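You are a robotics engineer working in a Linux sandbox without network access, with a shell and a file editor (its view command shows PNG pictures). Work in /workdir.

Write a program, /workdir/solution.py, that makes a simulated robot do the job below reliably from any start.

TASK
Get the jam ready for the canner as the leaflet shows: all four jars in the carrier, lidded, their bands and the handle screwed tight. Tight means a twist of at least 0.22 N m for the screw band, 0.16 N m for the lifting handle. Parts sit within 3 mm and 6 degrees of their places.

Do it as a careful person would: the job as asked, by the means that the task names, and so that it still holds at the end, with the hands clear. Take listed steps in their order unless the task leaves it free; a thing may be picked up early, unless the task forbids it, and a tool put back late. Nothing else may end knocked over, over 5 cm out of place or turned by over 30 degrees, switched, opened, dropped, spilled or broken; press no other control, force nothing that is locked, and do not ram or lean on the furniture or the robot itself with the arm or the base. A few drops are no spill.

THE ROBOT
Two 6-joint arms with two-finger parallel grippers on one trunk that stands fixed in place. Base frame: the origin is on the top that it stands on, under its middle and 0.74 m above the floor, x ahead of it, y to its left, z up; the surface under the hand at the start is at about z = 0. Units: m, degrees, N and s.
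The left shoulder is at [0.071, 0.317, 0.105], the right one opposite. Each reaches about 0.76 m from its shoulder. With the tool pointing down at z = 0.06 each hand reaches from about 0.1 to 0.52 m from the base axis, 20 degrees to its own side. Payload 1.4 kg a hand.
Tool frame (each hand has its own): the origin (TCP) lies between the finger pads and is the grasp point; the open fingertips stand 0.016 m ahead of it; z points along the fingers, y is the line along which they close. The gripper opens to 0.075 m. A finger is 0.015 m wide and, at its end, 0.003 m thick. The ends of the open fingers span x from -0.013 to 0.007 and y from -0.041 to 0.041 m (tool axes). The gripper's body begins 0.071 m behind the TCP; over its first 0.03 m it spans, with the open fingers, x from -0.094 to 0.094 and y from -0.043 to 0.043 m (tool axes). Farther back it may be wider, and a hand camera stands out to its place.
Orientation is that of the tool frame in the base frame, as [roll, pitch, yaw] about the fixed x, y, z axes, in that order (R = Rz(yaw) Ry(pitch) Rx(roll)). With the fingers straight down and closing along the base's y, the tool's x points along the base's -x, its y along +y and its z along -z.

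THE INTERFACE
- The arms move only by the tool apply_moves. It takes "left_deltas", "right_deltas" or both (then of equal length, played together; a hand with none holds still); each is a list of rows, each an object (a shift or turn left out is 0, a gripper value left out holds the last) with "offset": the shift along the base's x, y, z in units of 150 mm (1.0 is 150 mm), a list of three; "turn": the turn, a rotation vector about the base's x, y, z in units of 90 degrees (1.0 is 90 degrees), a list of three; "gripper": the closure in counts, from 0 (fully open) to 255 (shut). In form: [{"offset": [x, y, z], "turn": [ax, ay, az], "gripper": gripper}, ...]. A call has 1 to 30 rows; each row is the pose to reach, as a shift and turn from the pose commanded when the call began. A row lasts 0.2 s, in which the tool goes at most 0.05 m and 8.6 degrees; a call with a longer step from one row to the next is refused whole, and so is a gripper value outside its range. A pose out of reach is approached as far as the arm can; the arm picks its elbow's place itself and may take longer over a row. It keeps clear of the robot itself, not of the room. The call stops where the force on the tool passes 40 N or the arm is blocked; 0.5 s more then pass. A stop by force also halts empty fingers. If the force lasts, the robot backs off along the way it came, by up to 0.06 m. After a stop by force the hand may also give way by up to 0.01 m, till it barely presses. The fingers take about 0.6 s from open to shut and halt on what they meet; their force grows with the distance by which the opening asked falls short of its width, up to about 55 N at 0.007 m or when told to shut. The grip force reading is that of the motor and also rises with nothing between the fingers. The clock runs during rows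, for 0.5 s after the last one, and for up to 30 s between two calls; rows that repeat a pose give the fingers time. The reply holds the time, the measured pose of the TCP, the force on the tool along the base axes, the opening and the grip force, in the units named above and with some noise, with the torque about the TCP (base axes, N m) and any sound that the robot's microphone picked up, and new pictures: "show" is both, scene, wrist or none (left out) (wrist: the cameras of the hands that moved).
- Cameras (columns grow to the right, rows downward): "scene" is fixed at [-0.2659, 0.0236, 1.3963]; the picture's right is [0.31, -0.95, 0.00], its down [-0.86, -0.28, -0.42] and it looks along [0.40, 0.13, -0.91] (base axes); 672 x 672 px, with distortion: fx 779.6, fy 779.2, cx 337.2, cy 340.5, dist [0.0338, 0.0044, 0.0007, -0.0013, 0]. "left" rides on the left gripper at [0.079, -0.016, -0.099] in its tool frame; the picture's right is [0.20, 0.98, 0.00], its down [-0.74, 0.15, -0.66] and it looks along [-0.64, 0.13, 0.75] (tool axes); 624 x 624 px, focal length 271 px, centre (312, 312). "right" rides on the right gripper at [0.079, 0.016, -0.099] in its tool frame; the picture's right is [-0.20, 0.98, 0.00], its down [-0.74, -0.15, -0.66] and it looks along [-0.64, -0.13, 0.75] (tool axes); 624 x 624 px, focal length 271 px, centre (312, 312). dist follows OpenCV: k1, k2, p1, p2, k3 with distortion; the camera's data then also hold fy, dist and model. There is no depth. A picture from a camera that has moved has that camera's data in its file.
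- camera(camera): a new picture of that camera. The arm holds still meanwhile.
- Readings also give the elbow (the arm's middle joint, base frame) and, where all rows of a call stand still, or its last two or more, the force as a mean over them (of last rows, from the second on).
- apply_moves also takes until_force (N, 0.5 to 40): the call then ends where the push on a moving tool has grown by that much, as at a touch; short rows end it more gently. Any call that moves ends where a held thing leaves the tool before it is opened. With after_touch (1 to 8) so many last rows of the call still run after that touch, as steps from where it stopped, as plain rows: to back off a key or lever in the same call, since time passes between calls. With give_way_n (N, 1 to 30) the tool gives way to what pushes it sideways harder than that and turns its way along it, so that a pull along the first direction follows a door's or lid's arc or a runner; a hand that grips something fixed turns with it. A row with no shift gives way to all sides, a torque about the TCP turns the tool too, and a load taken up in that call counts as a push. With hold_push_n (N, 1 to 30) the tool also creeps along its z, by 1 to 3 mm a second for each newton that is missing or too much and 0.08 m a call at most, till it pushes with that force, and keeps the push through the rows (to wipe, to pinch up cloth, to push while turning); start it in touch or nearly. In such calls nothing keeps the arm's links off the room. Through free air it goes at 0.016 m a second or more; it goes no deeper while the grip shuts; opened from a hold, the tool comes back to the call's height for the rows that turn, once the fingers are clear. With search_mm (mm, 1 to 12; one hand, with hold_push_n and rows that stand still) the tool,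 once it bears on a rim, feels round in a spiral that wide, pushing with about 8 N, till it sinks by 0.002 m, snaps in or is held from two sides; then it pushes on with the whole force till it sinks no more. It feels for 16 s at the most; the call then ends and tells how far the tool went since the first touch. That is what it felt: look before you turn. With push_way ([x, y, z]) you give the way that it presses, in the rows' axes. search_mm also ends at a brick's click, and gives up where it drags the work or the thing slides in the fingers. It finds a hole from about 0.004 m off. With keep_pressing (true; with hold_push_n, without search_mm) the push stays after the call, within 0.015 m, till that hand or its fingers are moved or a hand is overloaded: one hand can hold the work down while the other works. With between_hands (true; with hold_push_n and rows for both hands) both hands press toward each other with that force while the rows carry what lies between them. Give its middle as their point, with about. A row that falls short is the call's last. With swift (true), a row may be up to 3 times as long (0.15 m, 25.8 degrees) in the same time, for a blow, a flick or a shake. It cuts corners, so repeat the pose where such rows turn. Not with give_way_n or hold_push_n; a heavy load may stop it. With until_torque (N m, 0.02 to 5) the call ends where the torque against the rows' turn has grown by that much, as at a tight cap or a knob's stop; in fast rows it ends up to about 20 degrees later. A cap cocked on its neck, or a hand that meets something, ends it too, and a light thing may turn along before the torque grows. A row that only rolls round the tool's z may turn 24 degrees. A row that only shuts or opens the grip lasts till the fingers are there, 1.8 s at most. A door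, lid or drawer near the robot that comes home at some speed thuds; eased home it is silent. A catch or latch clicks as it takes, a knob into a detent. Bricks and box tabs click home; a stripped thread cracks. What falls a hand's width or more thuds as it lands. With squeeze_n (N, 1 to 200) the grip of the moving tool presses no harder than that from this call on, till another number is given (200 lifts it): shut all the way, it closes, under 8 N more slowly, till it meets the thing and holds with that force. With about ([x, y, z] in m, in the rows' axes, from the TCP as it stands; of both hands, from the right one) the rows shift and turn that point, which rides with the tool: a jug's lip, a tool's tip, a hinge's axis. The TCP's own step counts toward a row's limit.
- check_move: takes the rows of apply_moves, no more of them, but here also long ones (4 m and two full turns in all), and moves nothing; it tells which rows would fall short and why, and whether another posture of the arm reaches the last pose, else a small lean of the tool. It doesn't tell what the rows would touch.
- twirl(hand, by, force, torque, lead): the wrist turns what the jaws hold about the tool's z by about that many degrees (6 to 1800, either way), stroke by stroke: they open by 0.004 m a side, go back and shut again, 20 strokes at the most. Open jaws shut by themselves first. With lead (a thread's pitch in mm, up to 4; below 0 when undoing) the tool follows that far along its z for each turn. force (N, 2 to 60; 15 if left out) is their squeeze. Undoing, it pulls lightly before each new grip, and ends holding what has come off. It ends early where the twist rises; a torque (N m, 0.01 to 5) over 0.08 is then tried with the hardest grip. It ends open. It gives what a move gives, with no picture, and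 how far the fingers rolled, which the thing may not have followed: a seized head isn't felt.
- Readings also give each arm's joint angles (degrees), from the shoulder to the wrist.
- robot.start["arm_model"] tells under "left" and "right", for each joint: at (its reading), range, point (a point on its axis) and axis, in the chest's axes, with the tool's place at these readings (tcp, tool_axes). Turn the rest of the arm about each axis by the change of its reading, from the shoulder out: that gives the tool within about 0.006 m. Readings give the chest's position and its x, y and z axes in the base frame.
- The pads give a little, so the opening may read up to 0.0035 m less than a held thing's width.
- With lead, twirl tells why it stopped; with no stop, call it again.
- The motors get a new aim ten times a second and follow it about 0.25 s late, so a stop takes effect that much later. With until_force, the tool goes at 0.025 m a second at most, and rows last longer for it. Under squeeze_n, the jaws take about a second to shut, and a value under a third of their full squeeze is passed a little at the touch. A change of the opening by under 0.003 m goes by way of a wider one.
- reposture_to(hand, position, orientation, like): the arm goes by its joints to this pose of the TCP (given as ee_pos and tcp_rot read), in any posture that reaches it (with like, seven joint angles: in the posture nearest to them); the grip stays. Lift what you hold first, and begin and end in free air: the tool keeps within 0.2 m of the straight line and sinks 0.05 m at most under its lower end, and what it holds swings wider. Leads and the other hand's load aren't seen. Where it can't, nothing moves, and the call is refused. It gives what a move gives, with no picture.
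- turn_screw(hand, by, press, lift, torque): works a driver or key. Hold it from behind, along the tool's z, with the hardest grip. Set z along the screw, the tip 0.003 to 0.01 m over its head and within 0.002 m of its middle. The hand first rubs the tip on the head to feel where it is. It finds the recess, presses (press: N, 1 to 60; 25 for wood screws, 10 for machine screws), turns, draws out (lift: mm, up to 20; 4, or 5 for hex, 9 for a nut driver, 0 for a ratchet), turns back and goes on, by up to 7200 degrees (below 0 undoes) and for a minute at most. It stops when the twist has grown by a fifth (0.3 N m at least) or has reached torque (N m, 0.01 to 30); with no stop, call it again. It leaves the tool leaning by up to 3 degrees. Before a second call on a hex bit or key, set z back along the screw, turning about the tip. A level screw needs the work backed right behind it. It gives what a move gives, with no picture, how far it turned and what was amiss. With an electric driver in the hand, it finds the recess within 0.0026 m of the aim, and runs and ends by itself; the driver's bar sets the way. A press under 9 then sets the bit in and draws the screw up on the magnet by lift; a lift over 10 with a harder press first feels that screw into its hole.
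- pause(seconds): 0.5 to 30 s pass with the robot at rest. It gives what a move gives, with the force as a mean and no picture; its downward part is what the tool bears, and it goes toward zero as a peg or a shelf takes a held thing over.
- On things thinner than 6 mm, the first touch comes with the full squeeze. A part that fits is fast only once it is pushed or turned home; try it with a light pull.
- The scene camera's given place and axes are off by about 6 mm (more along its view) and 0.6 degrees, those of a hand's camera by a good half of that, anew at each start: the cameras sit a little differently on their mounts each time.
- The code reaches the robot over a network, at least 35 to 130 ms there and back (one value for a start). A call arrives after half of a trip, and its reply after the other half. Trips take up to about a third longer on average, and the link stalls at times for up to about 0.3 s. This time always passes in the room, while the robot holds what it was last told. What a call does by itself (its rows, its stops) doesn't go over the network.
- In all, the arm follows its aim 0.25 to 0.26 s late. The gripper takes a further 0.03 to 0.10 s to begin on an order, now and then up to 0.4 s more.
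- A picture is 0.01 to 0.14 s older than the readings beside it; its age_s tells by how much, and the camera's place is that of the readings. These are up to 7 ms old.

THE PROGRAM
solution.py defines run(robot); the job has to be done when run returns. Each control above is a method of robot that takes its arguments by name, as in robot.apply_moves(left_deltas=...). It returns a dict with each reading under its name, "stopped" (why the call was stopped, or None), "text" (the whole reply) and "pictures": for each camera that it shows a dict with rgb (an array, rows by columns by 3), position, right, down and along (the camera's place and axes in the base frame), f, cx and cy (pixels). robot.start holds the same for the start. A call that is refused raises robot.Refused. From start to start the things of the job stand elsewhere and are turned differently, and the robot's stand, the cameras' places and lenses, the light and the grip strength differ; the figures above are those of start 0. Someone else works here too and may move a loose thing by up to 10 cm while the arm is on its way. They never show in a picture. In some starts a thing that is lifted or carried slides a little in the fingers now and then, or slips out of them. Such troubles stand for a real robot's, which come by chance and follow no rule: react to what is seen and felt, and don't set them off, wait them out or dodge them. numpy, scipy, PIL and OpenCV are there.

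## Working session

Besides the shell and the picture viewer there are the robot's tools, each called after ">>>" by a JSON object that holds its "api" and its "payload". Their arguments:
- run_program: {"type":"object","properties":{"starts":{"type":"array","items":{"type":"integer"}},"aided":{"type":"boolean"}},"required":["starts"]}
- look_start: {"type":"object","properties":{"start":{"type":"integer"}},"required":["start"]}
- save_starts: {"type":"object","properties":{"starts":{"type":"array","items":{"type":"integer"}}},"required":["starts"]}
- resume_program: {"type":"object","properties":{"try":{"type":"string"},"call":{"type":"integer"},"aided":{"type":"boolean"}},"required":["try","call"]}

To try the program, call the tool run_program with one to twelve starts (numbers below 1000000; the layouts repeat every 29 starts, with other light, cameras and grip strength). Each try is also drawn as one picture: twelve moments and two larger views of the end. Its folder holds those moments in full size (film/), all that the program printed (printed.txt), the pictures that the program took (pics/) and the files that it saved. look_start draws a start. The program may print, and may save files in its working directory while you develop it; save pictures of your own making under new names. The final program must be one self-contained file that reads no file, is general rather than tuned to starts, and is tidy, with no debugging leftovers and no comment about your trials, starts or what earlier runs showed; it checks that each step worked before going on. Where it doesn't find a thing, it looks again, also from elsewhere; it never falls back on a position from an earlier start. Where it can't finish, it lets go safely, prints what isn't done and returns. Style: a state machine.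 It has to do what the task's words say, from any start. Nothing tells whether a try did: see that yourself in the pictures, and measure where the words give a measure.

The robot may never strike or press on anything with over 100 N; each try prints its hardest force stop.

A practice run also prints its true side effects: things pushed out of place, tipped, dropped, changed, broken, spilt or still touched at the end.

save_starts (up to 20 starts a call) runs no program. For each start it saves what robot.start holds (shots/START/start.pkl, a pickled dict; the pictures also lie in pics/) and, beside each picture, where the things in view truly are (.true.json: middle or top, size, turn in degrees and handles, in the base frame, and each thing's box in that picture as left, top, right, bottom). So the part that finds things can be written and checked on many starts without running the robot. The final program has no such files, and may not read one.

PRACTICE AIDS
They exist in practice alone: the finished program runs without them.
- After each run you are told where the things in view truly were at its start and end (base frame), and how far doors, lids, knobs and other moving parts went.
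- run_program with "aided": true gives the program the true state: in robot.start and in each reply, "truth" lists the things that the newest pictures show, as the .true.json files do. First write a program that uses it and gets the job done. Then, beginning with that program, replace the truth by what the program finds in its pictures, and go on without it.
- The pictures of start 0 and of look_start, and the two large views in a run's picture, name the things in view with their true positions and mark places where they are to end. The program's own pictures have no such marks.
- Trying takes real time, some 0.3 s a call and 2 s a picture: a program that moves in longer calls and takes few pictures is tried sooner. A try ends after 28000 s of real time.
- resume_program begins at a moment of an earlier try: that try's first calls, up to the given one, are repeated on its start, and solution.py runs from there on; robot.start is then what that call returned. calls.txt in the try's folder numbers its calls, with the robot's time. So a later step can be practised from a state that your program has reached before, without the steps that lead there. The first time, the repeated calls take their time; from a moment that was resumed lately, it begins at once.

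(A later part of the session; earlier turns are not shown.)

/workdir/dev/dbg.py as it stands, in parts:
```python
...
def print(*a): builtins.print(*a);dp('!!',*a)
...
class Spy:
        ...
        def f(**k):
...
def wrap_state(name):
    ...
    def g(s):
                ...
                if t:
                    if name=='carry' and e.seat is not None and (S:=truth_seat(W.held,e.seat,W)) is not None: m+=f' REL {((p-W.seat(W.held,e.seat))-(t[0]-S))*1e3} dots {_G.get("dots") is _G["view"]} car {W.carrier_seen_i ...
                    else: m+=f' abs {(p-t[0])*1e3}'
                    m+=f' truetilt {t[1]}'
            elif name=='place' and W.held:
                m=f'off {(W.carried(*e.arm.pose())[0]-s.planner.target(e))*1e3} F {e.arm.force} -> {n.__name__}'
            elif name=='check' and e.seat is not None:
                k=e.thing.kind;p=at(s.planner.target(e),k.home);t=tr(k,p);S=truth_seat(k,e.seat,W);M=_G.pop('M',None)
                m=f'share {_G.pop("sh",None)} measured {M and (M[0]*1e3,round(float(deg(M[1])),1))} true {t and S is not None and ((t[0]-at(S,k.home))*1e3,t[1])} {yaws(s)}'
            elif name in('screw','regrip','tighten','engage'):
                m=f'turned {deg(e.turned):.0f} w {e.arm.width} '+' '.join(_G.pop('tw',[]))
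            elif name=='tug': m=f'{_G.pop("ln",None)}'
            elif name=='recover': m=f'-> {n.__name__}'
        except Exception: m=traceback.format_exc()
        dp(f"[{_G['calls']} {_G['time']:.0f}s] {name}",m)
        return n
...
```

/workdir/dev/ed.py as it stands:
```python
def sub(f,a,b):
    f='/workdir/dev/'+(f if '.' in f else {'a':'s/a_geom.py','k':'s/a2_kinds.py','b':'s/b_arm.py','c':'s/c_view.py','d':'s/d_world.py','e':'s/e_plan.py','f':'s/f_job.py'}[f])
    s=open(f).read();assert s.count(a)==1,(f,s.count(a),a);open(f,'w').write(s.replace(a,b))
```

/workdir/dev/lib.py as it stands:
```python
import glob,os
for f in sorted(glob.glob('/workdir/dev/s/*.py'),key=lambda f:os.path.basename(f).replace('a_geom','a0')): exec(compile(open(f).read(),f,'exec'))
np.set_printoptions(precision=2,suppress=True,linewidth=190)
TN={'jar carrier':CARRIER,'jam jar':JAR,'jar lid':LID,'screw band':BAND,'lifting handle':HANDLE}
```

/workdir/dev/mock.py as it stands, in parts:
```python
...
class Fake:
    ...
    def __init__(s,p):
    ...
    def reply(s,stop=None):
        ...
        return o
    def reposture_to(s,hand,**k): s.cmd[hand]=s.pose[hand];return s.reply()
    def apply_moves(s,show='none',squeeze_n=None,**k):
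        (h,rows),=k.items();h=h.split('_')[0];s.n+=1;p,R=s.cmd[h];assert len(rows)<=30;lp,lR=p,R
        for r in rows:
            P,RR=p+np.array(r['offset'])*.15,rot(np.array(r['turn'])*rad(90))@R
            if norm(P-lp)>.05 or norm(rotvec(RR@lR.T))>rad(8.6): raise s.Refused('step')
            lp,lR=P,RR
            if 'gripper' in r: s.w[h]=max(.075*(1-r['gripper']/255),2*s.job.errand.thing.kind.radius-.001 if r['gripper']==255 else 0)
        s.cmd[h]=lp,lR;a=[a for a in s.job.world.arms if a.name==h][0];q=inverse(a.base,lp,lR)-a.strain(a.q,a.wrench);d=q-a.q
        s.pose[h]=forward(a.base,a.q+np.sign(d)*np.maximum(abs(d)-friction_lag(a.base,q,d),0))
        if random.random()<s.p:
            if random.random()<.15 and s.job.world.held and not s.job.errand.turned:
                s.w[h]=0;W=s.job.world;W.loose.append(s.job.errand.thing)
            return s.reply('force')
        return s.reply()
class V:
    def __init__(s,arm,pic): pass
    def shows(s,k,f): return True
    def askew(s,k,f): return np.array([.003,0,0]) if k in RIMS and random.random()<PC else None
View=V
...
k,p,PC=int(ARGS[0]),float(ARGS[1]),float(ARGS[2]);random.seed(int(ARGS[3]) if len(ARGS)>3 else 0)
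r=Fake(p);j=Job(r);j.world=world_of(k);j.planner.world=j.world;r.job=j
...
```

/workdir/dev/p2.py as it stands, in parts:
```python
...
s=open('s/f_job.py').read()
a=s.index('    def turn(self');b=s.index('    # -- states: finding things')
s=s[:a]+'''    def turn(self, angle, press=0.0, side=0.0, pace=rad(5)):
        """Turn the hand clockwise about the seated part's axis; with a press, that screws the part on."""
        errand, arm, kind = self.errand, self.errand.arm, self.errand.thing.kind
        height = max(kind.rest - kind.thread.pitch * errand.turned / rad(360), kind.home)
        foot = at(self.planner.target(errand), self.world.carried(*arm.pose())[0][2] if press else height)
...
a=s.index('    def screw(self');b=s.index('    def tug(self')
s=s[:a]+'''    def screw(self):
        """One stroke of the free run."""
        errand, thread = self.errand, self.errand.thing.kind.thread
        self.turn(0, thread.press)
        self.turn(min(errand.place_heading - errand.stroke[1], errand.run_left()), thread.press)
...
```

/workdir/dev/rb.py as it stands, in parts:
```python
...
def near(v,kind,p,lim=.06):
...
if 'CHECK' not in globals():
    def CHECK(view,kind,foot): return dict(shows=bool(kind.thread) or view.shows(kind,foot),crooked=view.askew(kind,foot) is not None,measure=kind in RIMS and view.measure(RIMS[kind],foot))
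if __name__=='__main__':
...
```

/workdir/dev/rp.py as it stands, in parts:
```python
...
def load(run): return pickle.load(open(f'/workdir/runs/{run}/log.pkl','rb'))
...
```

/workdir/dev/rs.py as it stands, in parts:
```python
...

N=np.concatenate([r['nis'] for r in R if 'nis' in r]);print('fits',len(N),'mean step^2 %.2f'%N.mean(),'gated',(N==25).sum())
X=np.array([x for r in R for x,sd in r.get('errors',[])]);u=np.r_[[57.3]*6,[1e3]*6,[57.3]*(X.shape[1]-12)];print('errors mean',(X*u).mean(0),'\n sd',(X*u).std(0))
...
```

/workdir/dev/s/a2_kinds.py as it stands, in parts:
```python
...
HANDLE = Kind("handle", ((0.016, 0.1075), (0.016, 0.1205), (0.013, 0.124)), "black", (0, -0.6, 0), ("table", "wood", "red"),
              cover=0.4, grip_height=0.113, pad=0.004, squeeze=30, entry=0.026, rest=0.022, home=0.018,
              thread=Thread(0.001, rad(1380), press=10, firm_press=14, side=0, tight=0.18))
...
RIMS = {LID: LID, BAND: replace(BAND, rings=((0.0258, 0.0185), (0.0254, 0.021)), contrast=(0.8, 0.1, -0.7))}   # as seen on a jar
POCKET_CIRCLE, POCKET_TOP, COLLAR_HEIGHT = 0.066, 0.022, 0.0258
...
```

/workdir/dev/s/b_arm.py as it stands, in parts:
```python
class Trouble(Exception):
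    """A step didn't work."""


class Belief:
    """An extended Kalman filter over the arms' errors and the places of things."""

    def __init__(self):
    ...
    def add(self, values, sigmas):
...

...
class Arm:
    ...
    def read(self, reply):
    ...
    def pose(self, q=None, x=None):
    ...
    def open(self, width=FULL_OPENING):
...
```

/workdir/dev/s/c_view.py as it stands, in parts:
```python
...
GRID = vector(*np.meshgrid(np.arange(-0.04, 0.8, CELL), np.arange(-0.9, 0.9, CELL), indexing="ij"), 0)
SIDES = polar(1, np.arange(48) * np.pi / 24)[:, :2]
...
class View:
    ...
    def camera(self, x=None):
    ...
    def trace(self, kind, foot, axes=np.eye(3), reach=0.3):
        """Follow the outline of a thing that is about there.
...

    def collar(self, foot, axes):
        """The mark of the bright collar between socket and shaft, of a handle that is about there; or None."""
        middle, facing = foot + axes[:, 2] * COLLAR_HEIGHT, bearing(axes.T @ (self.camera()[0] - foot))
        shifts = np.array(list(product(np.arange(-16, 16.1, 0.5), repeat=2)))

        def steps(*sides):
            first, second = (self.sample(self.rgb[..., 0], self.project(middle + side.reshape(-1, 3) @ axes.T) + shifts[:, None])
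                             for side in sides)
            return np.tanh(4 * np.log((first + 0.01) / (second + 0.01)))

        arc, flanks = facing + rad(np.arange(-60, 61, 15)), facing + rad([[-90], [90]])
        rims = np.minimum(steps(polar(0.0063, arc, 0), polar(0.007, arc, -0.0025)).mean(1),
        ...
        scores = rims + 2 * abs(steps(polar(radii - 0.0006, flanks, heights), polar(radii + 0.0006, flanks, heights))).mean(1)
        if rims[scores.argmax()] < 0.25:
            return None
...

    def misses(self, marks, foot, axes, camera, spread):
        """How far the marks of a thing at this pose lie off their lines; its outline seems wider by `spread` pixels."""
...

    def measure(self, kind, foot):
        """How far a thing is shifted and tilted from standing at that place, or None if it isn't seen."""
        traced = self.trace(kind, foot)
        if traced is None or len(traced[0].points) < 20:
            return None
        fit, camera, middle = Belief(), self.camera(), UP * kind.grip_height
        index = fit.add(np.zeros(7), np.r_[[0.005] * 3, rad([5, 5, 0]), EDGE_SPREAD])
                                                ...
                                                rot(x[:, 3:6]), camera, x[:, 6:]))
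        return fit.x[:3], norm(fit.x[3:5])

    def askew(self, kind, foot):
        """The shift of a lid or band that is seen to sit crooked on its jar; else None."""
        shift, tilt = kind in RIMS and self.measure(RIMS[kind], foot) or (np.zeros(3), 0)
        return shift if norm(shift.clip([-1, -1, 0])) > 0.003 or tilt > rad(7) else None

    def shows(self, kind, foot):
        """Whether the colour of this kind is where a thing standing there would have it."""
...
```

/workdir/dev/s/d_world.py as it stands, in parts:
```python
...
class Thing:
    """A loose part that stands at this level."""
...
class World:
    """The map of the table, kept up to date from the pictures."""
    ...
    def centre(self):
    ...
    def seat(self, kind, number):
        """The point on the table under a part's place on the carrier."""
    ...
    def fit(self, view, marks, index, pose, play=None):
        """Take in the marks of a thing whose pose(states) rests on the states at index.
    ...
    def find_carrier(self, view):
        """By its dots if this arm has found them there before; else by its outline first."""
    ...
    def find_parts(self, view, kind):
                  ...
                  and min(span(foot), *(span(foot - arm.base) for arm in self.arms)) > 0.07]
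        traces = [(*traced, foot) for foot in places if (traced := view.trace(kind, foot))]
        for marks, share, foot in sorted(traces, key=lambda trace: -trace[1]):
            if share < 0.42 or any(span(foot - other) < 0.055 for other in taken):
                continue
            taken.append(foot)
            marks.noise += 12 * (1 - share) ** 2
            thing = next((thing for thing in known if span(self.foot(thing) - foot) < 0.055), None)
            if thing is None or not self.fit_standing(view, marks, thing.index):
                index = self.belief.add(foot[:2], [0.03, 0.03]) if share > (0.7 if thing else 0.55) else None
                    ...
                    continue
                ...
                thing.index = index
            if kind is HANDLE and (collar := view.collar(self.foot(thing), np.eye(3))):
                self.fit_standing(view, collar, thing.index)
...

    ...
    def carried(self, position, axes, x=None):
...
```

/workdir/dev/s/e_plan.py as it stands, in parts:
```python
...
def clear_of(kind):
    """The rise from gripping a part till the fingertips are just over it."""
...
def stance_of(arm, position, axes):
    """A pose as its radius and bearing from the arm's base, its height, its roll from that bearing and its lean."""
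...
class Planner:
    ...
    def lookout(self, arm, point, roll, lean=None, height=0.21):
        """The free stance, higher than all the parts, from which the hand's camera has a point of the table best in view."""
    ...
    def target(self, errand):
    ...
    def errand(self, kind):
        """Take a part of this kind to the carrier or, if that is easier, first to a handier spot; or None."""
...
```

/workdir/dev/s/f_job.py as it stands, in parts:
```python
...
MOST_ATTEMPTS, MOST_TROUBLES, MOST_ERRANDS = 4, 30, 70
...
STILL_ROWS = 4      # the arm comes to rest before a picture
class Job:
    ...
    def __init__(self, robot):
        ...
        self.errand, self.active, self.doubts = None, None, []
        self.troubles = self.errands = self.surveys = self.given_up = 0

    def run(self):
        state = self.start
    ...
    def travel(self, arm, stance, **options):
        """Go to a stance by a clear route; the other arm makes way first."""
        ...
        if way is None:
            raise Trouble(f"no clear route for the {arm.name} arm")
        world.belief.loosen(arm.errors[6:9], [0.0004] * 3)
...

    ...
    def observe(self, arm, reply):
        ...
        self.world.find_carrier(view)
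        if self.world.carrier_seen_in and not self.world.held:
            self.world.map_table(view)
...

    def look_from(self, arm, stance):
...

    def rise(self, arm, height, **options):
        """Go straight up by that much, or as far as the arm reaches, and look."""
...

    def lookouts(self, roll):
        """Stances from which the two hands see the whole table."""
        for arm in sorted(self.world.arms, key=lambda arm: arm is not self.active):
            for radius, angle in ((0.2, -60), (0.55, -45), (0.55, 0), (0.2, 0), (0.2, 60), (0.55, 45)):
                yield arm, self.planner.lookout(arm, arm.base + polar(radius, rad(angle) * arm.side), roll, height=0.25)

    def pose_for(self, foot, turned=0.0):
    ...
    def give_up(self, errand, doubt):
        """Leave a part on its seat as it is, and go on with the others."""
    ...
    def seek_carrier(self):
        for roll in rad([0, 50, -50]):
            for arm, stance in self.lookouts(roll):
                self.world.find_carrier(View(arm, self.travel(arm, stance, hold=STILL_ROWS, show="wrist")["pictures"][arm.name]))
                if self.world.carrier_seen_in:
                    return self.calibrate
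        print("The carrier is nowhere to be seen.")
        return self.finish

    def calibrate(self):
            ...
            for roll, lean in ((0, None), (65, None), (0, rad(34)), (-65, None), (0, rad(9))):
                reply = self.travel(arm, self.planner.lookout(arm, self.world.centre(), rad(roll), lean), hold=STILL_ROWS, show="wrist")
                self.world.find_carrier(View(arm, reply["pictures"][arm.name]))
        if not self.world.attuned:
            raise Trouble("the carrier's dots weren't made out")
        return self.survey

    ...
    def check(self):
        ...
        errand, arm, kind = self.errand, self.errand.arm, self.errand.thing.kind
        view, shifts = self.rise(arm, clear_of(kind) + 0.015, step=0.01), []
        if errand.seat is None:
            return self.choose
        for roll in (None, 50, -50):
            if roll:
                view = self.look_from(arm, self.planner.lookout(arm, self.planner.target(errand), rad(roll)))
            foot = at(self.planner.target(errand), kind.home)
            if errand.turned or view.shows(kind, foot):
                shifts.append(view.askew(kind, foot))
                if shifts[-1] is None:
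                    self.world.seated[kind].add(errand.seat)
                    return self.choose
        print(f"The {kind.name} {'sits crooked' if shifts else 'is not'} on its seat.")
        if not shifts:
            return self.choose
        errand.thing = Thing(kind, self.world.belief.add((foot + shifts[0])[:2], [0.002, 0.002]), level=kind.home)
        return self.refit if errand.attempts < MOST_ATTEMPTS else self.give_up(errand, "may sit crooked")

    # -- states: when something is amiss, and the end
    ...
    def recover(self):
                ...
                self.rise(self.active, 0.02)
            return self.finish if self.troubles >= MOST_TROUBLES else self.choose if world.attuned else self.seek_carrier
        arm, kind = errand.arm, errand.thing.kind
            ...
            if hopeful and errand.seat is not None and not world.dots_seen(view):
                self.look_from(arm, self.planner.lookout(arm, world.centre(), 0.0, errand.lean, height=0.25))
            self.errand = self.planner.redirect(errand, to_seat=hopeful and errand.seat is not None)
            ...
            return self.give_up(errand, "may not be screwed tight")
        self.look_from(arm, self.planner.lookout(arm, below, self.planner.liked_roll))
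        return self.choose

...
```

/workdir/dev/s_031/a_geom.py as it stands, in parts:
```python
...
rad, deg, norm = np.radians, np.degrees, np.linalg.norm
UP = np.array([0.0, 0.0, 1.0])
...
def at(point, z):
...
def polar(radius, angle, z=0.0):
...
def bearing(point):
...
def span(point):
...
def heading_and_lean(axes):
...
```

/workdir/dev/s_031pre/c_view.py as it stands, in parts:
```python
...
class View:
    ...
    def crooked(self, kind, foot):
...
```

View /tmp/m0.png

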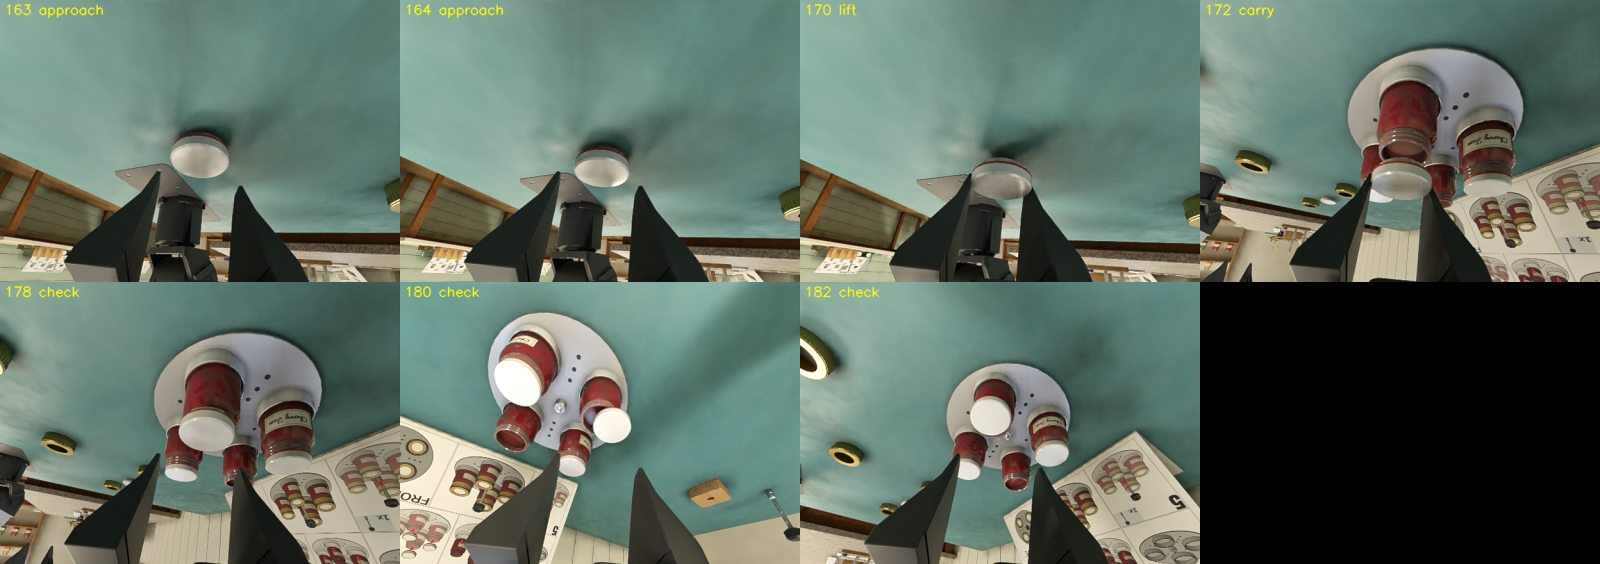

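```bash
cd /workdir/dev && cp -r s s_032pre && cat > /tmp/e2.py <<'P'
from ed import sub
sub('b','''    """A step didn't work."""
''','''    """A step didn't work."""


class NoRoute(Trouble):
    """An arm can't get to where it should go."""
''')
# view
sub('c','''    def collar(self, foot, axes):
        """The mark of the bright collar between socket and shaft, of a handle that is about there; or None."""
        middle, facing = foot + axes[:, 2] * COLLAR_HEIGHT, bearing(axes.T @ (self.camera()[0] - foot))
        shifts = np.array(list(product(np.arange(-16, 16.1, 0.5), repeat=2)))
''','''    def collar(self, foot, axes=np.eye(3), reach=16, faintest=0.25):
        """The mark of the bright collar between socket and shaft, of a handle that is about there; or None."""
        middle, facing = foot + axes[:, 2] * COLLAR_HEIGHT, bearing(axes.T @ (self.camera()[0] - foot))
        shifts = np.array(list(product(np.arange(-reach, reach + 0.1, 0.5), repeat=2)))
''')
sub('c','if rims[scores.argmax()] < 0.25:','if rims[scores.argmax()] < faintest:')
sub('c','''    def askew(self, kind, foot):
        """The shift of a lid or band that is seen to sit crooked on its jar; else None."""
        shift, tilt = kind in RIMS and self.measure(RIMS[kind], foot) or (np.zeros(3), 0)
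        return shift if norm(shift.clip([-1, -1, 0])) > 0.003 or tilt > rad(7) else None

''','')
sub('c','''    def measure(self, kind, foot):
        """How far a thing is shifted and tilted from standing at that place, or None if it isn't seen."""
        traced = self.trace(kind, foot)
        if traced is None or len(traced[0].points) < 20:
            return None
''','''    def measure(self, kind, foot):
        """Where a part that should stand at that place is, and whether that is crooked; None if it isn't made out."""
        traced = self.trace(kind, foot)
        if traced is None or len(traced[0].points) < 20:
            return None
''')
sub('c','''        return fit.x[:3], norm(fit.x[3:5])
''','''        return foot + fit.x[:3], norm(fit.x[:3].clip([-1, -1, 0])) > 0.003 or norm(fit.x[3:5]) > rad(7)
''')
# world
sub('d','''        traces = [(*traced, foot) for foot in places if (traced := view.trace(kind, foot))]
        for marks, share, foot in sorted(traces, key=lambda trace: -trace[1]):
            if share < 0.42 or any(span(foot - other) < 0.055 for other in taken):
                continue
            taken.append(foot)
            marks.noise += 12 * (1 - share) ** 2
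            thing = next((thing for thing in known if span(self.foot(thing) - foot) < 0.055), None)
''','''        traces = [(*traced, foot) for foot in places if (traced := view.trace_part(kind, foot))]
        for marks, share, foot in sorted(traces, key=lambda trace: -trace[1]):
            thing = next((thing for thing in known if span(self.foot(thing) - foot) < 0.055), None)
            if share < (0.25 if thing and len(marks.points) > 32 else 0.42) or any(span(foot - other) < 0.055 for other in taken):
                continue
            taken.append(foot)
            marks.noise += 12 * (1 - share) ** 2
''')
sub('d','view.collar(self.foot(thing), np.eye(3))','view.collar(self.foot(thing))')
sub('c','''    def misses(self,''','''    def trace_part(self, kind, foot):
        """Trace a part on the table. A knob with a clear collar under it counts whatever lies behind it."""
        traced = self.trace(kind, foot)
        if kind is HANDLE and traced and len(traced[0].points) > 36 and self.collar(foot, reach=6, faintest=0.75):
            return traced[0], len(traced[0].points) / len(SIDES)
        return traced

    def misses(self,''')
# job
sub('f','''        self.troubles = self.errands = self.surveys = self.given_up = 0
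''','''        self.troubles = self.errands = self.surveys = self.given_up = 0
        self.calibrated = False
''')
sub('f','raise Trouble(f"no clear route','raise NoRoute(f"no clear route')
sub('f','if self.world.carrier_seen_in and not self.world.held:','if self.calibrated and not self.world.held:')
sub('f','''    def rise(self, arm,''','''    def glance(self, arm, point, roll, **options):
        """Look at a point of the table from a lookout; None if no route leads there."""
        try:
            return self.look_from(arm, self.planner.lookout(arm, point, roll, **options))
        except NoRoute:
            return None

    def rise(self, arm,''')
sub('f','''    def lookouts(self, roll):
        """Stances from which the two hands see the whole table."""
''','''    def tour(self, roll):
        """The views in which the two hands see the whole table, one after another."""
''')
sub('f','''                yield arm, self.planner.lookout(arm, arm.base + polar(radius, rad(angle) * arm.side), roll, height=0.25)
''','''                yield self.glance(arm, arm.base + polar(radius, rad(angle) * arm.side + roll / 3), roll, height=0.25)
''')
sub('f','''            for arm, stance in self.lookouts(roll):
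                self.world.find_carrier(View(arm, self.travel(arm, stance, hold=STILL_ROWS, show="wrist")["pictures"][arm.name]))
                if self.world.carrier_seen_in:
                    return self.calibrate
''','''            if any(self.world.carrier_seen_in for _ in self.tour(roll)):
                return self.calibrate
''')
sub('f','''                reply = self.travel(arm, self.planner.lookout(arm, self.world.centre(), rad(roll), lean), hold=STILL_ROWS, show="wrist")
                self.world.find_carrier(View(arm, reply["pictures"][arm.name]))
        if not self.world.attuned:
            raise Trouble("the carrier's dots weren't made out")
''','''                self.glance(arm, self.world.centre(), rad(roll), lean=lean)
        if not self.world.attuned:
            raise Trouble("the carrier's dots weren't made out")
        self.calibrated = True
''')
sub('f','''            for arm, stance in self.lookouts(roll):
                self.look_from(arm, stance)
                if self.surveys''','''            for _ in self.tour(roll):
                if self.surveys''')
sub('f','''        view, shifts = self.rise(arm, clear_of(kind) + 0.015, step=0.01), []
        if errand.seat is None:
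            return self.choose
        for roll in (None, 50, -50):
            if roll:
                view = self.look_from(arm, self.planner.lookout(arm, self.planner.target(errand), rad(roll)))
            foot = at(self.planner.target(errand), kind.home)
            if errand.turned or view.shows(kind, foot):
                shifts.append(view.askew(kind, foot))
                if shifts[-1] is None:
                    self.world.seated[kind].add(errand.seat)
                    return self.choose
        print(f"The {kind.name} {'sits crooked' if shifts else 'is not'} on its seat.")
        if not shifts:
            return self.choose
        errand.thing = Thing(kind, self.world.belief.add((foot + shifts[0])[:2], [0.002, 0.002]), level=kind.home)
        return self.refit if errand.attempts < MOST_ATTEMPTS else self.give_up(errand, "may sit crooked")
''','''        view, there, places = self.rise(arm, clear_of(kind) + 0.015, step=0.01), False, []
        if errand.seat is None:
            return self.choose
        for roll in (None, 50, -50):
            view = self.glance(arm, self.planner.target(errand), rad(roll)) if roll else view
            foot = at(self.planner.target(errand), kind.home)
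            if view is None or not (errand.turned or view.shows(kind, foot)):
                continue
            there, measured = True, view.measure(RIMS[kind], foot) if kind in RIMS else (foot, False)
            if measured and not measured[1]:
                places.clear()
                break
            places += measured[:1] if measured else []
        if places:
            print(f"The {kind.name} sits crooked.")
            errand.thing = Thing(kind, self.world.belief.add(places[0][:2], [0.002, 0.002]), level=kind.home)
            return self.refit if errand.attempts < MOST_ATTEMPTS else self.give_up(errand, "may sit crooked")
        if there:
            self.world.seated[kind].add(errand.seat)
        else:
            print(f"The {kind.name} is not on its seat.")
        return self.choose
''')
sub('f','self.choose if world.attuned else self.seek_carrier','self.choose if self.calibrated else self.seek_carrier')
sub('f','''                self.look_from(arm, self.planner.lookout(arm, world.centre(), 0.0, errand.lean, height=0.25))''','''                self.glance(arm, world.centre(), 0.0, lean=errand.lean, height=0.25)''')
sub('f','''        self.look_from(arm, self.planner.lookout(arm, below, self.planner.liked_roll))''','''        self.glance(arm, below, self.planner.liked_roll)''')
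sub('rb.py','''crooked=view.askew(kind,foot) is not None,measure=kind in RIMS and view.measure(RIMS[kind],foot))''','''crooked=bool(kind in RIMS and (m:=view.measure(RIMS[kind],foot)) and m[1]),measure=kind in RIMS and (m and m[0]-foot))''')
sub('rs.py','''N=np.concatenate''','''print('unmeasured',[(nm(r),r['kind']) for r in C if r['measure'] is None])
N=np.concatenate''')
sub('dbg.py','''measured {M and (M[0]*1e3,round(float(deg(M[1])),1))}''','''measured {M and ((M[0]-p)*1e3,bool(M[1]))}''')
sub('mock.py','''    def askew(s,k,f): return np.array([.003,0,0]) if k in RIMS and random.random()<PC else None''','''    def measure(s,k,f): return (f+[.003,0,0],True) if random.random()<PC else None if random.random()<PC else (f,False)''')
P
PYTHONPATH=.:$PYTHONPATH python /tmp/e2.py; echo $(cat runs.txt),031_start12 > runs2.txt; time MAXCALL=700 python rb.py t2 $(cat runs2.txt)
```

```text
jar 73 mean [-0.   0.2 -0.4] sd [0.7 0.6 1. ] rms xy 0.95 worst [('0:106', 2.1), ('031_start15:86', 2.0), ('0:101', 1.8), ('1:78', 1.7), ('031_start17:100', 1.6)]
    not found [] tilt off [('0:106', 0.9, 5)]
lid 72 mean [-0.4 -0.2  0.1] sd [0.8 0.6 0.6] rms xy 1.08 worst [('031_start16:326', 2.6), ('2:135', 2.4), ('031_start17:193', 2.1), ('031_start34:157', 2.0), ('031_start34:215', 2.0)]
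    not found ['031_start15:172', '031_start15:174'] tilt off []
band 78 mean [-0.5 -0.2  0.4] sd [3.5 0.5 1.5] rms xy 3.60 worst [('031_start18:530', 21.8), ('031_start18:520', 21.6), ('031_start14:441', 3.8), ('031_start34:481', 2.1), ('6:427', 1.5)]
    not found ['031_start14:439', '031_start18:486', '031_start18:487', '031_start18:496', '031_start18:497', '031_start18:507', '031_start18:509', '031_start18:519', '031_start18:529', '031_start18:530'] tilt off [('031_start18:344', 2.3, 5), ('031_start18:486', 1.0, 27), ('031_start18:487', 0.6, 27), ('031_start18:496', 2.7, 35), ('031_start18:497', 0.8, 37), ('031_start18:507', 0.1, 37), ('031_start18:509', 0.3, 37), ('031_start18:519', 0.9, 37), ('031_start18:520', 12.3, 37), ('031_start18:529', 14.1, 35), ('031_start18:530', 12.1, 38)]
handle 21 mean [-1.8  0.1  0.5] sd [1.1 0.6 0.9] rms xy 2.21 worst [('2:456', 3.7), ('031_start15:536', 3.7), ('2:446', 3.6), ('2:471', 3.4), ('2:465', 3.0)]
    not found [] tilt off [('031_start15:534', 2.3, 5)]
no carrier ['031_start14:504', '2:446', '2:471']
unseen [('031_start14:113', 'jar')]
ghosts [('031_start16:239', [('handle', array([170.,  38.]))]), ('031_start34:38', [('band', array([310., 467.]))]), ('2:204', [('lid', array([ 396., -323.]))]), ('2:325', [('lid', array([ 392., -315.]))]), ('2:326', [('lid', array([ 393., -315.]))]), ('2:506', [('handle', array([182.,   9.]))]), ('2:531', [('handle', array([180.,  12.]))]), ('2:556', [('handle', array([182.,  10.]))])]
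check alarms [('031_start18:178', 'lid', True, True, 0), ('031_start18:180', 'lid', False, False, 0), ('3:189', 'lid', True, True, 10), ('6:196', 'lid', True, True, 12)]
unmeasured [('031_start18:180', 'lid'), ('031_start18:182', 'lid')]
fits 6364 mean step^2 2.56 gated 78
errors mean [-0.1  0.9 -0.1 -0.1  0.1 -0.1 -0.3  0.3 -0.4  0.9  0.1 -2.   0.   0.1  0.   0.1 -0.9] 
 sd [0.4 0.3 0.5 2.4 1.6 2.  2.1 1.4 0.9 2.8 2.4 2.6 0.2 0.3 0.2 0.2 0.4]
grip [-0.4 -0.  -1. ] [1.5 0.1 2.3]
real	4m49.711s
user	7m25.963s
sys	0m5.424s
```

```bash
cd /workdir/dev && python - <<'P'
import pickle,numpy as np
np.set_printoptions(precision=1,suppress=True,linewidth=200)
R=pickle.load(open('/tmp/rb_t2.pkl','rb'))
for i,r in enumerate(R):
    if r['kind']=='handle' and 'rel' in r:
        u=r['radial'];f=lambda e:np.array([e@u,np.cross(u,e)[2],e[2]])
        g=r['grip'];print(r['run'],r['call'],'lean %.0f r %.2f'%(r['lean'],r['r']),'rel',f(r['rel']),'abs',f(r['abs']),'grip',g[:3]*1e3,'tilt %.1f true %d'%(r['tilt'],r['truetilt']),'pitch %.1f'%(np.degrees(g[4])-r['lean']))
P
grep -h "place off" -B4 ../runs/031_start*/out.txt | grep -A5 "w 0.03" | grep -E "carry|place" | cut -c1-200 | head -40
```

```text
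031_start14 504 lean 22 r 0.34 rel [-0.5  1.8  0.1] abs [-1.5  2.7  0.1] grip [-0.  -0.   3.5] tilt 0.8 true 1 pitch 0.4
031_start14 506 lean 22 r 0.34 rel [-1.8 -0.4 -0.1] abs [-2.9  1.3 -0. ] grip [ 0.2 -0.1  3.4] tilt 1.4 true 2 pitch 0.4
031_start15 520 lean 28 r 0.32 rel [-1.4  0.4 -1. ] abs [-1.3  3.2 -1. ] grip [ 0.3  0.1 -0.1] tilt 0.6 true 1 pitch 0.1
031_start15 536 lean 31 r 0.33 rel [-3.7  0.2  0.8] abs [-4.   3.1  0.9] grip [ 2.3  0.1 -3.2] tilt 0.9 true 3 pitch 0.5
031_start16 596 lean 15 r 0.27 rel [-0.9  0.3 -0.5] abs [-2.2 -2.  -0.5] grip [-0.4 -0.  -0.4] tilt 0.2 true 1 pitch -0.1
031_start17 481 lean 21 r 0.29 rel [-1.6  0.5  0.9] abs [-1.9 -2.   0.9] grip [0.4 0.3 4.4] tilt 0.8 true 1 pitch 0.8
031_start18 662 lean 21 r 0.34 rel [-1.4 -0.2 -0.1] abs [-0.1  1.8 -0.1] grip [ 2.8 -0.1 -4.2] tilt 1.0 true 1 pitch -0.3
031_start20 567 lean 14 r 0.24 rel [-0.8  0.8  0.4] abs [-2.9  1.9  0.5] grip [-0.2 -0.2 -0.1] tilt 1.4 true 1 pitch -0.3
031_start22 507 lean 21 r 0.38 rel [-1.3  0.5  0.3] abs [-2.9  0.6  0.3] grip [-0.4 -0.3  0.8] tilt 0.9 true 1 pitch 0.4
031_start23 469 lean 21 r 0.39 rel [-0.1  0.5  0.5] abs [-0.9  0.2  0.5] grip [ 0.1 -0.3  2.1] tilt 0.5 true 1 pitch 0.4
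031_start24 521 lean 21 r 0.39 rel [-2.2 -0.1 -0.1] abs [-2.7 -0.1 -0.1] grip [ 1.2 -0.1  2.2] tilt 0.7 true 1 pitch 0.5
031_start34 572 lean 21 r 0.44 rel [-1.7  1.2  0.2] abs [-2.5  1.   0.2] grip [-0.2 -0.   2.6] tilt 1.0 true 1 pitch 0.9
031_start36 512 lean 21 r 0.40 rel [-1.6  0.  -0.1] abs [-3.4 -0.8 -0.1] grip [-0.3 -0.2  2.2] tilt 0.8 true 1 pitch 0.5
024_start0 482 lean 20 r 0.36 rel [-1.8 -0.4  0.9] abs [-1.4  0.1  0.9] grip [0.8 0.  1.4] tilt 1.6 true 2 pitch 1.1
024_start1 449 lean 20 r 0.25 rel [-0.1 -1.3  0.1] abs [-4.3  2.8  0.1] grip [-1.  -0.1  8.3] tilt 2.9 true 3 pitch 2.3
024_start2 446 lean 25 r 0.33 rel [-3.6 -0.4  3.2] abs [-9.  -0.7  3.3] grip [-2.5  0.2  2. ] tilt 2.2 true 4 pitch 2.0
024_start2 456 lean 26 r 0.33 rel [-3.7 -0.2  1.1] abs [-8.7  2.   1.2] grip [-2.6  0.1  2.7] tilt 2.0 true 3 pitch 1.9
024_start2 465 lean 25 r 0.33 rel [-3.  -0.4  1.4] abs [-6.5 -3.6  1.4] grip [-2.6  0.1  2.8] tilt 2.1 true 4 pitch 2.1
024_start2 471 lean 25 r 0.33 rel [-3.4 -0.3  1.5] abs [-9.2 -1.2  1.5] grip [-2.5  0.1  2.7] tilt 2.4 true 4 pitch 2.4
024_start3 435 lean 21 r 0.28 rel [-0.5  0.3 -0.2] abs [-5.9  1.3 -0.2] grip [ 0.1 -0.1  0.4] tilt 1.5 true 2 pitch 1.1
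024_start10 421 lean 20 r 0.34 rel [-2.5 -0.1  0.4] abs [-4.6 -0.5  0.5] grip [ 1.4 -0.1  1.6] tilt 1.9 true 2 pitch 1.7
[506 1246s] carry w 0.031 grip [ 0.3 -0.1  3.5] tilt [-0.8  0.1] sd [0.5 0.1 0.7] held True REL [-2.4  1.1  0. ] dots True car True truetilt 2
[510 1252s] place off [-2.2  0.1 -0.2] F [ 1.6 -1.7  5.2] -> engage
[520 1284s] carry w 0.0308 grip [1.6 0.1 1.6] tilt [-0.7 -0.8] sd [0.5 0.2 0.8] held True REL [-1.   1.6 -0.5] dots True car True truetilt 1
[526 1294s] place off [ 4.7 -1.4  2.6] F [ 0.3 -1.2  6. ] -> engage
[534 1313s] recover -> carry
[536 1320s] carry w 0.0304 grip [ 3.5  0.1 -1.3] tilt [-0.8  2.3] sd [0.5 0.1 0.8] held True REL [-3.5  2.1  1.3] dots True car True truetilt 3
[543 1332s] place off [-5.6  1.5  0.5] F [-0.1  0.   8.8] -> engage
[571 1519s] carry w 0.0308 grip [ 0.6 -0.1  2.9] tilt [0.1 0.3] sd [0.6 0.2 0.9] held True abs [-1.5  1.9  2.3] truetilt 1
[574 1524s] place off [-0.1  1.7  1.6] F [-0.3 -0.9 10.7] -> release
[596 1583s] carry w 0.0311 grip [1.1 0.  0.7] tilt [-1.1  0.1] sd [0.5 0.2 0.8] held True REL [-1.1 -0.3 -0.6] dots True car True truetilt 1
[600 1589s] place off [-0.6 -0.7 -1. ] F [1.2 2.  4.8] -> engage
[481 1172s] carry w 0.0309 grip [0.8 0.2 3.9] tilt [ 0.3 -0.4] sd [0.6 0.2 0.9] held True REL [-0.   2.2  1.2] dots True car True truetilt 1
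[487 1182s] place off [0.1 1.7 0.3] F [ 3.3 -0.2  6.8] -> engage
[662 1519s] carry w 0.0308 grip [ 3.4 -0.1 -2.9] tilt [-0.4 -1.4] sd [0.5 0.2 0.7] held True REL [-1.   0.2 -0.5] dots True car True truetilt 1
[668 1529s] place off [-1.1 -0.7 -0.7] F [ 0.3 -1.1  7.3] -> engage
[567 1355s] carry w 0.031 grip [1.6 0.  1.8] tilt [-1.1 -1.2] sd [0.5 0.2 0.8] held True REL [-0.4  2.1  0.2] dots True car True truetilt 1
[570 1359s] place off [-3.9  1.5  3.6] F [-0.3 -0.7  8.1] -> engage
[507 1237s] carry w 0.0309 grip [ 1.  -0.3  2.8] tilt [-0.3 -0.5] sd [0.5 0.2 0.7] held True REL [-2.3  0.6  1.1] dots True car True truetilt 1
[512 1246s] place off [-1.5  0.3  0.4] F [ 1.  -1.6  4. ] -> engage
[469 1140s] carry w 0.0308 grip [ 0.4 -0.2  2.2] tilt [ 0.1 -0.4] sd [0.5 0.2 0.9] held True REL [-0.7  0.7  0.6] dots True car True truetilt 1
[473 1146s] place off [-1.6  0.8 -0.6] F [ 0.9 -3.7  4.3] -> engage
[521 1289s] carry w 0.0308 grip [ 1.4 -0.1  2.6] tilt [ 0.4 -0.4] sd [0.6 0.2 0.8] held True REL [-2.6 -0.6 -0.1] dots True car True truetilt 1
[525 1295s] place off [-2.5 -0.6 -0.5] F [ 2.7 -1.6  4.3] -> engage
[572 1370s] carry w 0.0311 grip [ 0.3 -0.   3.3] tilt [ 0.3 -0.3] sd [0.7 0.2 1. ] held True REL [-2.5  1.1 -0.3] dots True car True truetilt 1
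[577 1379s] place off [-3.2 -0.3 -1.3] F [ 2.2 -3.5  3.3] -> engage
[512 1260s] carry w 0.0308 grip [ 0.8 -0.2  3.1] tilt [-0.4 -0.3] sd [0.6 0.2 0.8] held True REL [-2.7 -0.1  0.8] dots True car True truetilt 1
[516 1266s] place off [-1.2 -0.8 -0.1] F [ 1.8 -3.3  5.6] -> engage
```

```bash
cd /workdir/dev && python - <<'P'
exec(open('rp.py').read())
for run,cs in (('031_start15',(520,534,536)),('024_start2',(446,456)),('031_start18',(496,))):
    L,V=load(run)
    for v in V:
        if v['call'] in cs: print(run,v['call'],[t for t in v['truth'] if t['tilt']>0 and t['name'] in('lifting handle','screw band')])
P
cat > p_h3.py <<'P'
import inspect
_fh=World.find_held
def fh(s,view):
    r=_fh(s,view);fr=inspect.currentframe()
    while fr.f_code.co_name!='replay': fr=fr.f_back
    L=fr.f_locals;a=view.arm
    if s.held is HANDLE and L['s']=='carry':
        p,R=s.carried(*a.pose());t=near(L['v'],HANDLE,p);car=L['car'];u=polar(1,heading_and_lean(a.pose()[1])[0]);f=lambda e:np.array([e@u,np.cross(u,e)[2],e[2]])
        if t and car and span(p-s.centre())<.02:
            d=lambda h:f(((p+R[:,2]*h-UP*h-s.centre())-(t[0]-at(car[0],0)))*1e3)
            print(L['run'],L['call'],'foot',d(0),'mid',d(.062),'knob',d(.114),'axis',deg(f(R[:,2])[:2]),'true',t[1])
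    return r
World.find_held=fh
P
python rb.py h3 $(cat runs.txt) p_h3.py | grep foot
```

```text
031_start15 520 [{'name': 'lifting handle', 'centre': [0.37, 0.207, 0.097], 'size': [0.032, 0.032, 0.124], 'yaw': -45.0, 'tilt': 1, 'foot_top_z': [0.034, 0.159]}]
031_start15 534 [{'name': 'lifting handle', 'centre': [0.368, 0.207, 0.105], 'size': [0.032, 0.032, 0.124], 'yaw': -127.0, 'tilt': 5, 'foot_top_z': [0.041, 0.168]}]
031_start15 536 [{'name': 'lifting handle', 'centre': [0.372, 0.208, 0.095], 'size': [0.032, 0.032, 0.124], 'yaw': -47.0, 'tilt': 3, 'foot_top_z': [0.032, 0.158]}]
024_start2 446 [{'name': 'lifting handle', 'centre': [0.383, 0.205, 0.096], 'size': [0.032, 0.032, 0.124], 'yaw': 53.0, 'tilt': 4, 'foot_top_z': [0.033, 0.159]}]
024_start2 456 [{'name': 'lifting handle', 'centre': [0.384, 0.202, 0.098], 'size': [0.032, 0.032, 0.124], 'yaw': 103.0, 'tilt': 3, 'foot_top_z': [0.035, 0.161]}]
031_start18 496 [{'name': 'screw band', 'centre': [0.332, 0.217, 0.113], 'size': [0.052, 0.052, 0.021], 'yaw': 177.0, 'tilt': 35, 'foot_top_z': [0.087, 0.139]}]
```

```bash
cd /workdir/dev && sed -i "s/'true',t\[1\])/'true',t[1],flush=True)/" p_h3.py && python rb.py h3 $(cat runs.txt) p_h3.py 2>&1 | head -40
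```

```text
031_start15 520 foot [-1.59  1.06 -1.03] mid [-1.45  0.41 -1.03] knob [-1.33 -0.14 -1.03] axis [ 0.13 -0.6 ] true 1
031_start15 536 foot [-4.2   1.04  0.86] mid [-3.65  0.25  0.85] knob [-3.19 -0.42  0.84] axis [ 0.51 -0.73] true 3
031_start14 504 foot [-0.88  2.5   0.07] mid [-0.48  1.76  0.07] knob [-0.15  1.14  0.06] axis [ 0.37 -0.68] true 1
031_start14 506 foot [-2.33  1.08 -0.03] mid [-1.85 -0.41 -0.05] knob [-1.44 -1.65 -0.07] axis [ 0.44 -1.37] true 2
031_start17 481 foot [-2.45  0.46  0.9 ] mid [-1.59  0.49  0.9 ] knob [-0.87  0.51  0.89] axis [0.8  0.02] true 1
031_start16 596 foot [-0.78  0.55 -0.49] mid [-0.91  0.33 -0.49] knob [-1.02  0.15 -0.49] axis [-0.12 -0.2 ] true 1
031_start18 662 foot [-1.01  0.81 -0.06] mid [-1.37 -0.23 -0.07] knob [-1.68 -1.11 -0.07] axis [-0.34 -0.96] true 1
031_start20 567 foot [-0.53  2.24  0.46] mid [-0.81  0.77  0.44] knob [-1.04 -0.46  0.42] axis [-0.25 -1.35] true 1
031_start22 507 foot [-1.75  1.36  0.3 ] mid [-1.27  0.46  0.29] knob [-0.87 -0.3   0.28] axis [ 0.44 -0.83] true 1
031_start23 469 foot [-0.53  0.96  0.51] mid [-0.13  0.52  0.51] knob [0.2  0.16 0.51] axis [ 0.37 -0.4 ] true 1
031_start24 521 foot [-2.8  -0.68 -0.1 ] mid [-2.24 -0.12 -0.11] knob [-1.78  0.36 -0.11] axis [0.51 0.52] true 1
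031_start34 572 foot [-2.69  1.47  0.18] mid [-1.69  1.22  0.18] knob [-0.85  1.01  0.17] axis [ 0.93 -0.23] true 1
031_start36 512 foot [-2.06  0.7  -0.05] mid [-1.57  0.02 -0.06] knob [-1.16 -0.56 -0.06] axis [ 0.45 -0.63] true 1
024_start0 482 foot [-3.04  0.86  0.91] mid [-1.84 -0.44  0.89] knob [-0.84 -1.54  0.87] axis [ 1.11 -1.2 ] true 2
024_start1 449 foot [-2.65  0.45  0.13] mid [-0.14 -1.35  0.05] knob [ 1.97 -2.85 -0.01] axis [ 2.32 -1.66] true 3
024_start2 446 foot [-5.79  0.46  3.29] mid [-3.58 -0.37  3.24] knob [-1.73 -1.07  3.2 ] axis [ 2.04 -0.77] true 4
024_start2 456 foot [-5.77  0.19  1.15] mid [-3.69 -0.24  1.11] knob [-1.95 -0.6   1.08] axis [ 1.92 -0.4 ] true 3
024_start2 465 foot [-5.27 -0.43  1.43] mid [-3.02 -0.36  1.39] knob [-1.12 -0.3   1.36] axis [2.08 0.06] true 4
024_start2 471 foot [-5.96 -0.04  1.51] mid [-3.42 -0.3   1.46] knob [-1.28 -0.53  1.42] axis [ 2.35 -0.25] true 4
024_start3 435 foot [-1.72  1.41 -0.18] mid [-0.47  0.31 -0.2 ] knob [ 0.57 -0.61 -0.22] axis [ 1.15 -1.01] true 2
024_start10 421 foot [-4.36  0.81  0.46] mid [-2.48 -0.06  0.42] knob [-0.91 -0.8   0.39] axis [ 1.73 -0.81] true 2
jar 73 mean [-0.   0.2 -0.4] sd [0.7 0.6 1. ] rms xy 0.95 worst [('0:106', 2.1), ('031_start15:86', 2.0), ('0:101', 1.8), ('1:78', 1.7), ('031_start17:100', 1.6)]
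    not found [] tilt off [('0:106', 0.9, 5)]
lid 72 mean [-0.4 -0.2  0.1] sd [0.8 0.6 0.6] rms xy 1.08 worst [('031_start16:326', 2.6), ('2:135', 2.4), ('031_start17:193', 2.1), ('031_start34:157', 2.0), ('031_start34:215', 2.0)]
    not found ['031_start15:172', '031_start15:174'] tilt off []
band 78 mean [-0.5 -0.2  0.4] sd [3.5 0.5 1.5] rms xy 3.60 worst [('031_start18:530', 21.8), ('031_start18:520', 21.6), ('031_start14:441', 3.8), ('031_start34:481', 2.1), ('6:427', 1.5)]
    not found ['031_start14:439', '031_start18:486', '031_start18:487', '031_start18:496', '031_start18:497', '031_start18:507', '031_start18:509', '031_start18:519', '031_start18:529', '031_start18:530'] tilt off [('031_start18:344', 2.3, 5), ('031_start18:486', 1.0, 27), ('031_start18:487', 0.6, 27), ('031_start18:496', 2.7, 35), ('031_start18:497', 0.8, 37), ('031_start18:507', 0.1, 37), ('031_start18:509', 0.3, 37), ('031_start18:519', 0.9, 37), ('031_start18:520', 12.3, 37), ('031_start18:529', 14.1, 35), ('031_start18:530', 12.1, 38)]
handle 21 mean [-1.8  0.1  0.5] sd [1.1 0.6 0.9] rms xy 2.21 worst [('2:456', 3.7), ('031_start15:536', 3.7), ('2:446', 3.6), ('2:471', 3.4), ('2:465', 3.0)]
    not found [] tilt off [('031_start15:534', 2.3, 5)]
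no carrier ['031_start14:504', '2:446', '2:471']
unseen [('031_start14:113', 'jar')]
ghosts [('031_start16:239', [('handle', array([170.,  38.]))]), ('031_start34:38', [('band', array([310., 467.]))]), ('2:204', [('lid', array([ 396., -323.]))]), ('2:325', [('lid', array([ 392., -315.]))]), ('2:326', [('lid', array([ 393., -315.]))]), ('2:506', [('handle', array([182.,   9.]))]), ('2:531', [('handle', array([180.,  12.]))]), ('2:556', [('handle', array([182.,  10.]))])]
check alarms [('031_start18:178', 'lid', True, True, 0), ('031_start18:180', 'lid', False, False, 0), ('3:189', 'lid', True, True, 10), ('6:196', 'lid', True, True, 12)]
unmeasured [('031_start18:180', 'lid'), ('031_start18:182', 'lid')]
fits 4380 mean step^2 2.79 gated 77
errors mean [-0.   0.9 -0.1  0.1  0.2 -0.1 -0.4  0.2 -0.4  0.9  0.  -2.  -0.   0.1  0.   0.1 -0.9] 
 sd [0.4 0.3 0.5 2.1 1.6 2.1 2.  1.4 0.9 2.7 2.2 2.6 0.2 0.3 0.2 0.2 0.4]
grip [-0.4 -0.  -1. ] [1.5 0.1 2.3]
```

```bash
cd /workdir/dev && cat > /tmp/e3.py <<'P'
from ed import sub
sub('d','''        """Note the parts in view, drop those whose place is seen empty, and note where the table is bare."""
''','''        """Note the parts in view, drop those whose place is seen empty or taken, and note where the table is bare."""
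''')
sub('d','''        near = norm(GRID - origin, axis=-1) < 0.55
''','''        self.loose = [thing for thing in self.loose if not any(
            other.clearest > thing.clearest and span(self.foot(other) - self.foot(thing)) < 0.035 for other in self.loose)]
        near = norm(GRID - origin, axis=-1) < 0.55
''')
sub('f','''        if self.errand is None:
            print(f"No {kind.name} is in sight and within reach.")
            return self.finish
        return self.approach
''','''        if self.errand:
            return self.approach
        print(f"No {kind.name} is in sight and within reach.")
        self.world.loose, self.world.leaflet, self.maps = [], None, self.maps + 1
        return self.survey if self.maps < MOST_MAPS else self.finish
''')
sub('f','MOST_ATTEMPTS, MOST_TROUBLES, MOST_ERRANDS = 4, 30, 70','MOST_ATTEMPTS, MOST_TROUBLES, MOST_ERRANDS, MOST_MAPS = 4, 30, 70, 3')
sub('f','self.troubles = self.errands = self.surveys = self.given_up = 0','self.troubles = self.errands = self.surveys = self.maps = self.given_up = 0')
sub('f','''        self.look_from(arm, stance_of(arm, *over))
        return self.grasp
''','''        if measured := self.look_from(arm, stance_of(arm, *over)).measure(RIMS[kind], self.world.foot(errand.thing)):
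            self.world.belief.x[errand.thing.index] = measured[0][:2]
        return self.grasp
''')
P
PYTHONPATH=.:$PYTHONPATH python /tmp/e3.py; sed -n '/def survey/,/states: one errand/p' s/f_job.py
```

```text
    def survey(self):
        """Look the table over; while parts are missing, again from other sides."""
        for roll in rad([0, 55, -55]):
            for _ in self.tour(roll):
                if self.surveys and not self.world.missing():
                    return self.choose
            self.surveys += 1
            self.world.find_leaflet()
            if not self.world.missing():
                break
        self.given_up = self.world.missing()
        return self.choose

    def choose(self):
        kind = next((kind for kind in PARTS if self.world.empty_seats(kind)), None)
        self.errand, self.errands = None, self.errands + 1
        if kind is None or self.troubles >= MOST_TROUBLES or self.errands > MOST_ERRANDS:
            return self.finish
        if self.world.missing() > self.given_up:
            return self.survey
        self.errand = self.planner.errand(kind)
        if self.errand:
            return self.approach
        print(f"No {kind.name} is in sight and within reach.")
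        self.world.loose, self.world.leaflet, self.maps = [], None, self.maps + 1
        return self.survey if self.maps < MOST_MAPS else self.finish

    # -- states: one errand
```

```bash
cd /workdir/dev && python - <<'P'
from ed import sub
sub('f','self.world.loose, self.world.leaflet, self.maps = [], None, self.maps + 1','self.world.loose, self.maps = [], self.maps + 1')
sub('mock.py',"s.cmd[hand]=s.pose[hand];return s.reply()","s.cmd[hand]=s.pose[hand];return s.reply()")
sub('mock.py',"            return s.reply('force')","            s.cmd=dict(s.pose);return s.reply('force')")
P
(time timeout 550 python mock.py 5 0.02 0.15 1) 2>&1 | tail -30 & (timeout 550 python mock.py 12 0.0 0.0 2 2>&1 | tail -20); wait
```

```text
Traceback (most recent call last):
  File "/workdir/dev/mock.py", line 59, in <module>
    j.run();print(r.n,dict(C))
    ~~~~~^^
  File "<string>", line 22, in run
  File "/workdir/dev/mock.py", line 56, in g
    return f(s)
  File "<string>", line 209, in carry
  File "/workdir/dev/s/d_world.py", line 74, in dots_seen
    return self.carrier_seen_in is view and view.arm in self.attuned
                                            ^^^^^^^^
AttributeError: 'V' object has no attribute 'arm'
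calibrate: the left arm was stopped: force
Traceback (most recent call last):
  File "/workdir/dev/mock.py", line 59, in <module>
    j.run();print(r.n,dict(C))
    ~~~~~^^
  File "<string>", line 22, in run
  File "/workdir/dev/mock.py", line 56, in g
    return f(s)
  File "<string>", line 209, in carry
  File "/workdir/dev/s/d_world.py", line 74, in dots_seen
    return self.carrier_seen_in is view and view.arm in self.attuned
                                            ^^^^^^^^
AttributeError: 'V' object has no attribute 'arm'

real	0m6.493s
user	0m5.683s
sys	0m0.643s
```

```bash
cd /workdir/dev && python - <<'P'
from ed import sub
sub('mock.py',"def __init__(s,arm,pic): pass","def __init__(s,arm,pic): s.arm=arm")
P
(time timeout 550 python mock.py 5 0.02 0.15 1) 2>&1 | tail -30 & (timeout 550 python mock.py 12 0.0 0.0 2 2>&1 | tail -20); wait
```

```text
tug: the handle's thread hasn't caught
The jam is ready for the canner.
510 {'choose': 15, 'approach': 14, 'grasp': 14, 'lift': 14, 'carry': 15, 'place': 15, 'release': 14, 'check': 14, 'engage': 6, 'screw': 17, 'tug': 17, 'regrip': 21, 'tighten': 10, 'recover': 1, 'finish': 1}
calibrate: the left arm was stopped: force
grasp: the left arm was stopped: force
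place: the right arm was stopped: force
grasp: the left arm was stopped: force
lift: the right arm was stopped: force
carry: the left arm was stopped: force
screw: the right arm was stopped: force
regrip: the right arm was stopped: force
tighten: the left arm was stopped: force
release: the left arm was stopped: force
screw: the right arm was stopped: force
tighten: the right arm was stopped: force
regrip: the right arm was stopped: force
screw: the left arm was stopped: force
The jam is ready for the canner.
624 {'recover': 14, 'choose': 21, 'approach': 20, 'grasp': 20, 'lift': 18, 'carry': 19, 'place': 18, 'release': 17, 'check': 17, 'engage': 5, 'screw': 21, 'tug': 25, 'regrip': 29, 'tighten': 11, 'finish': 1}

real	0m53.104s
user	0m48.719s
sys	0m4.081s
```

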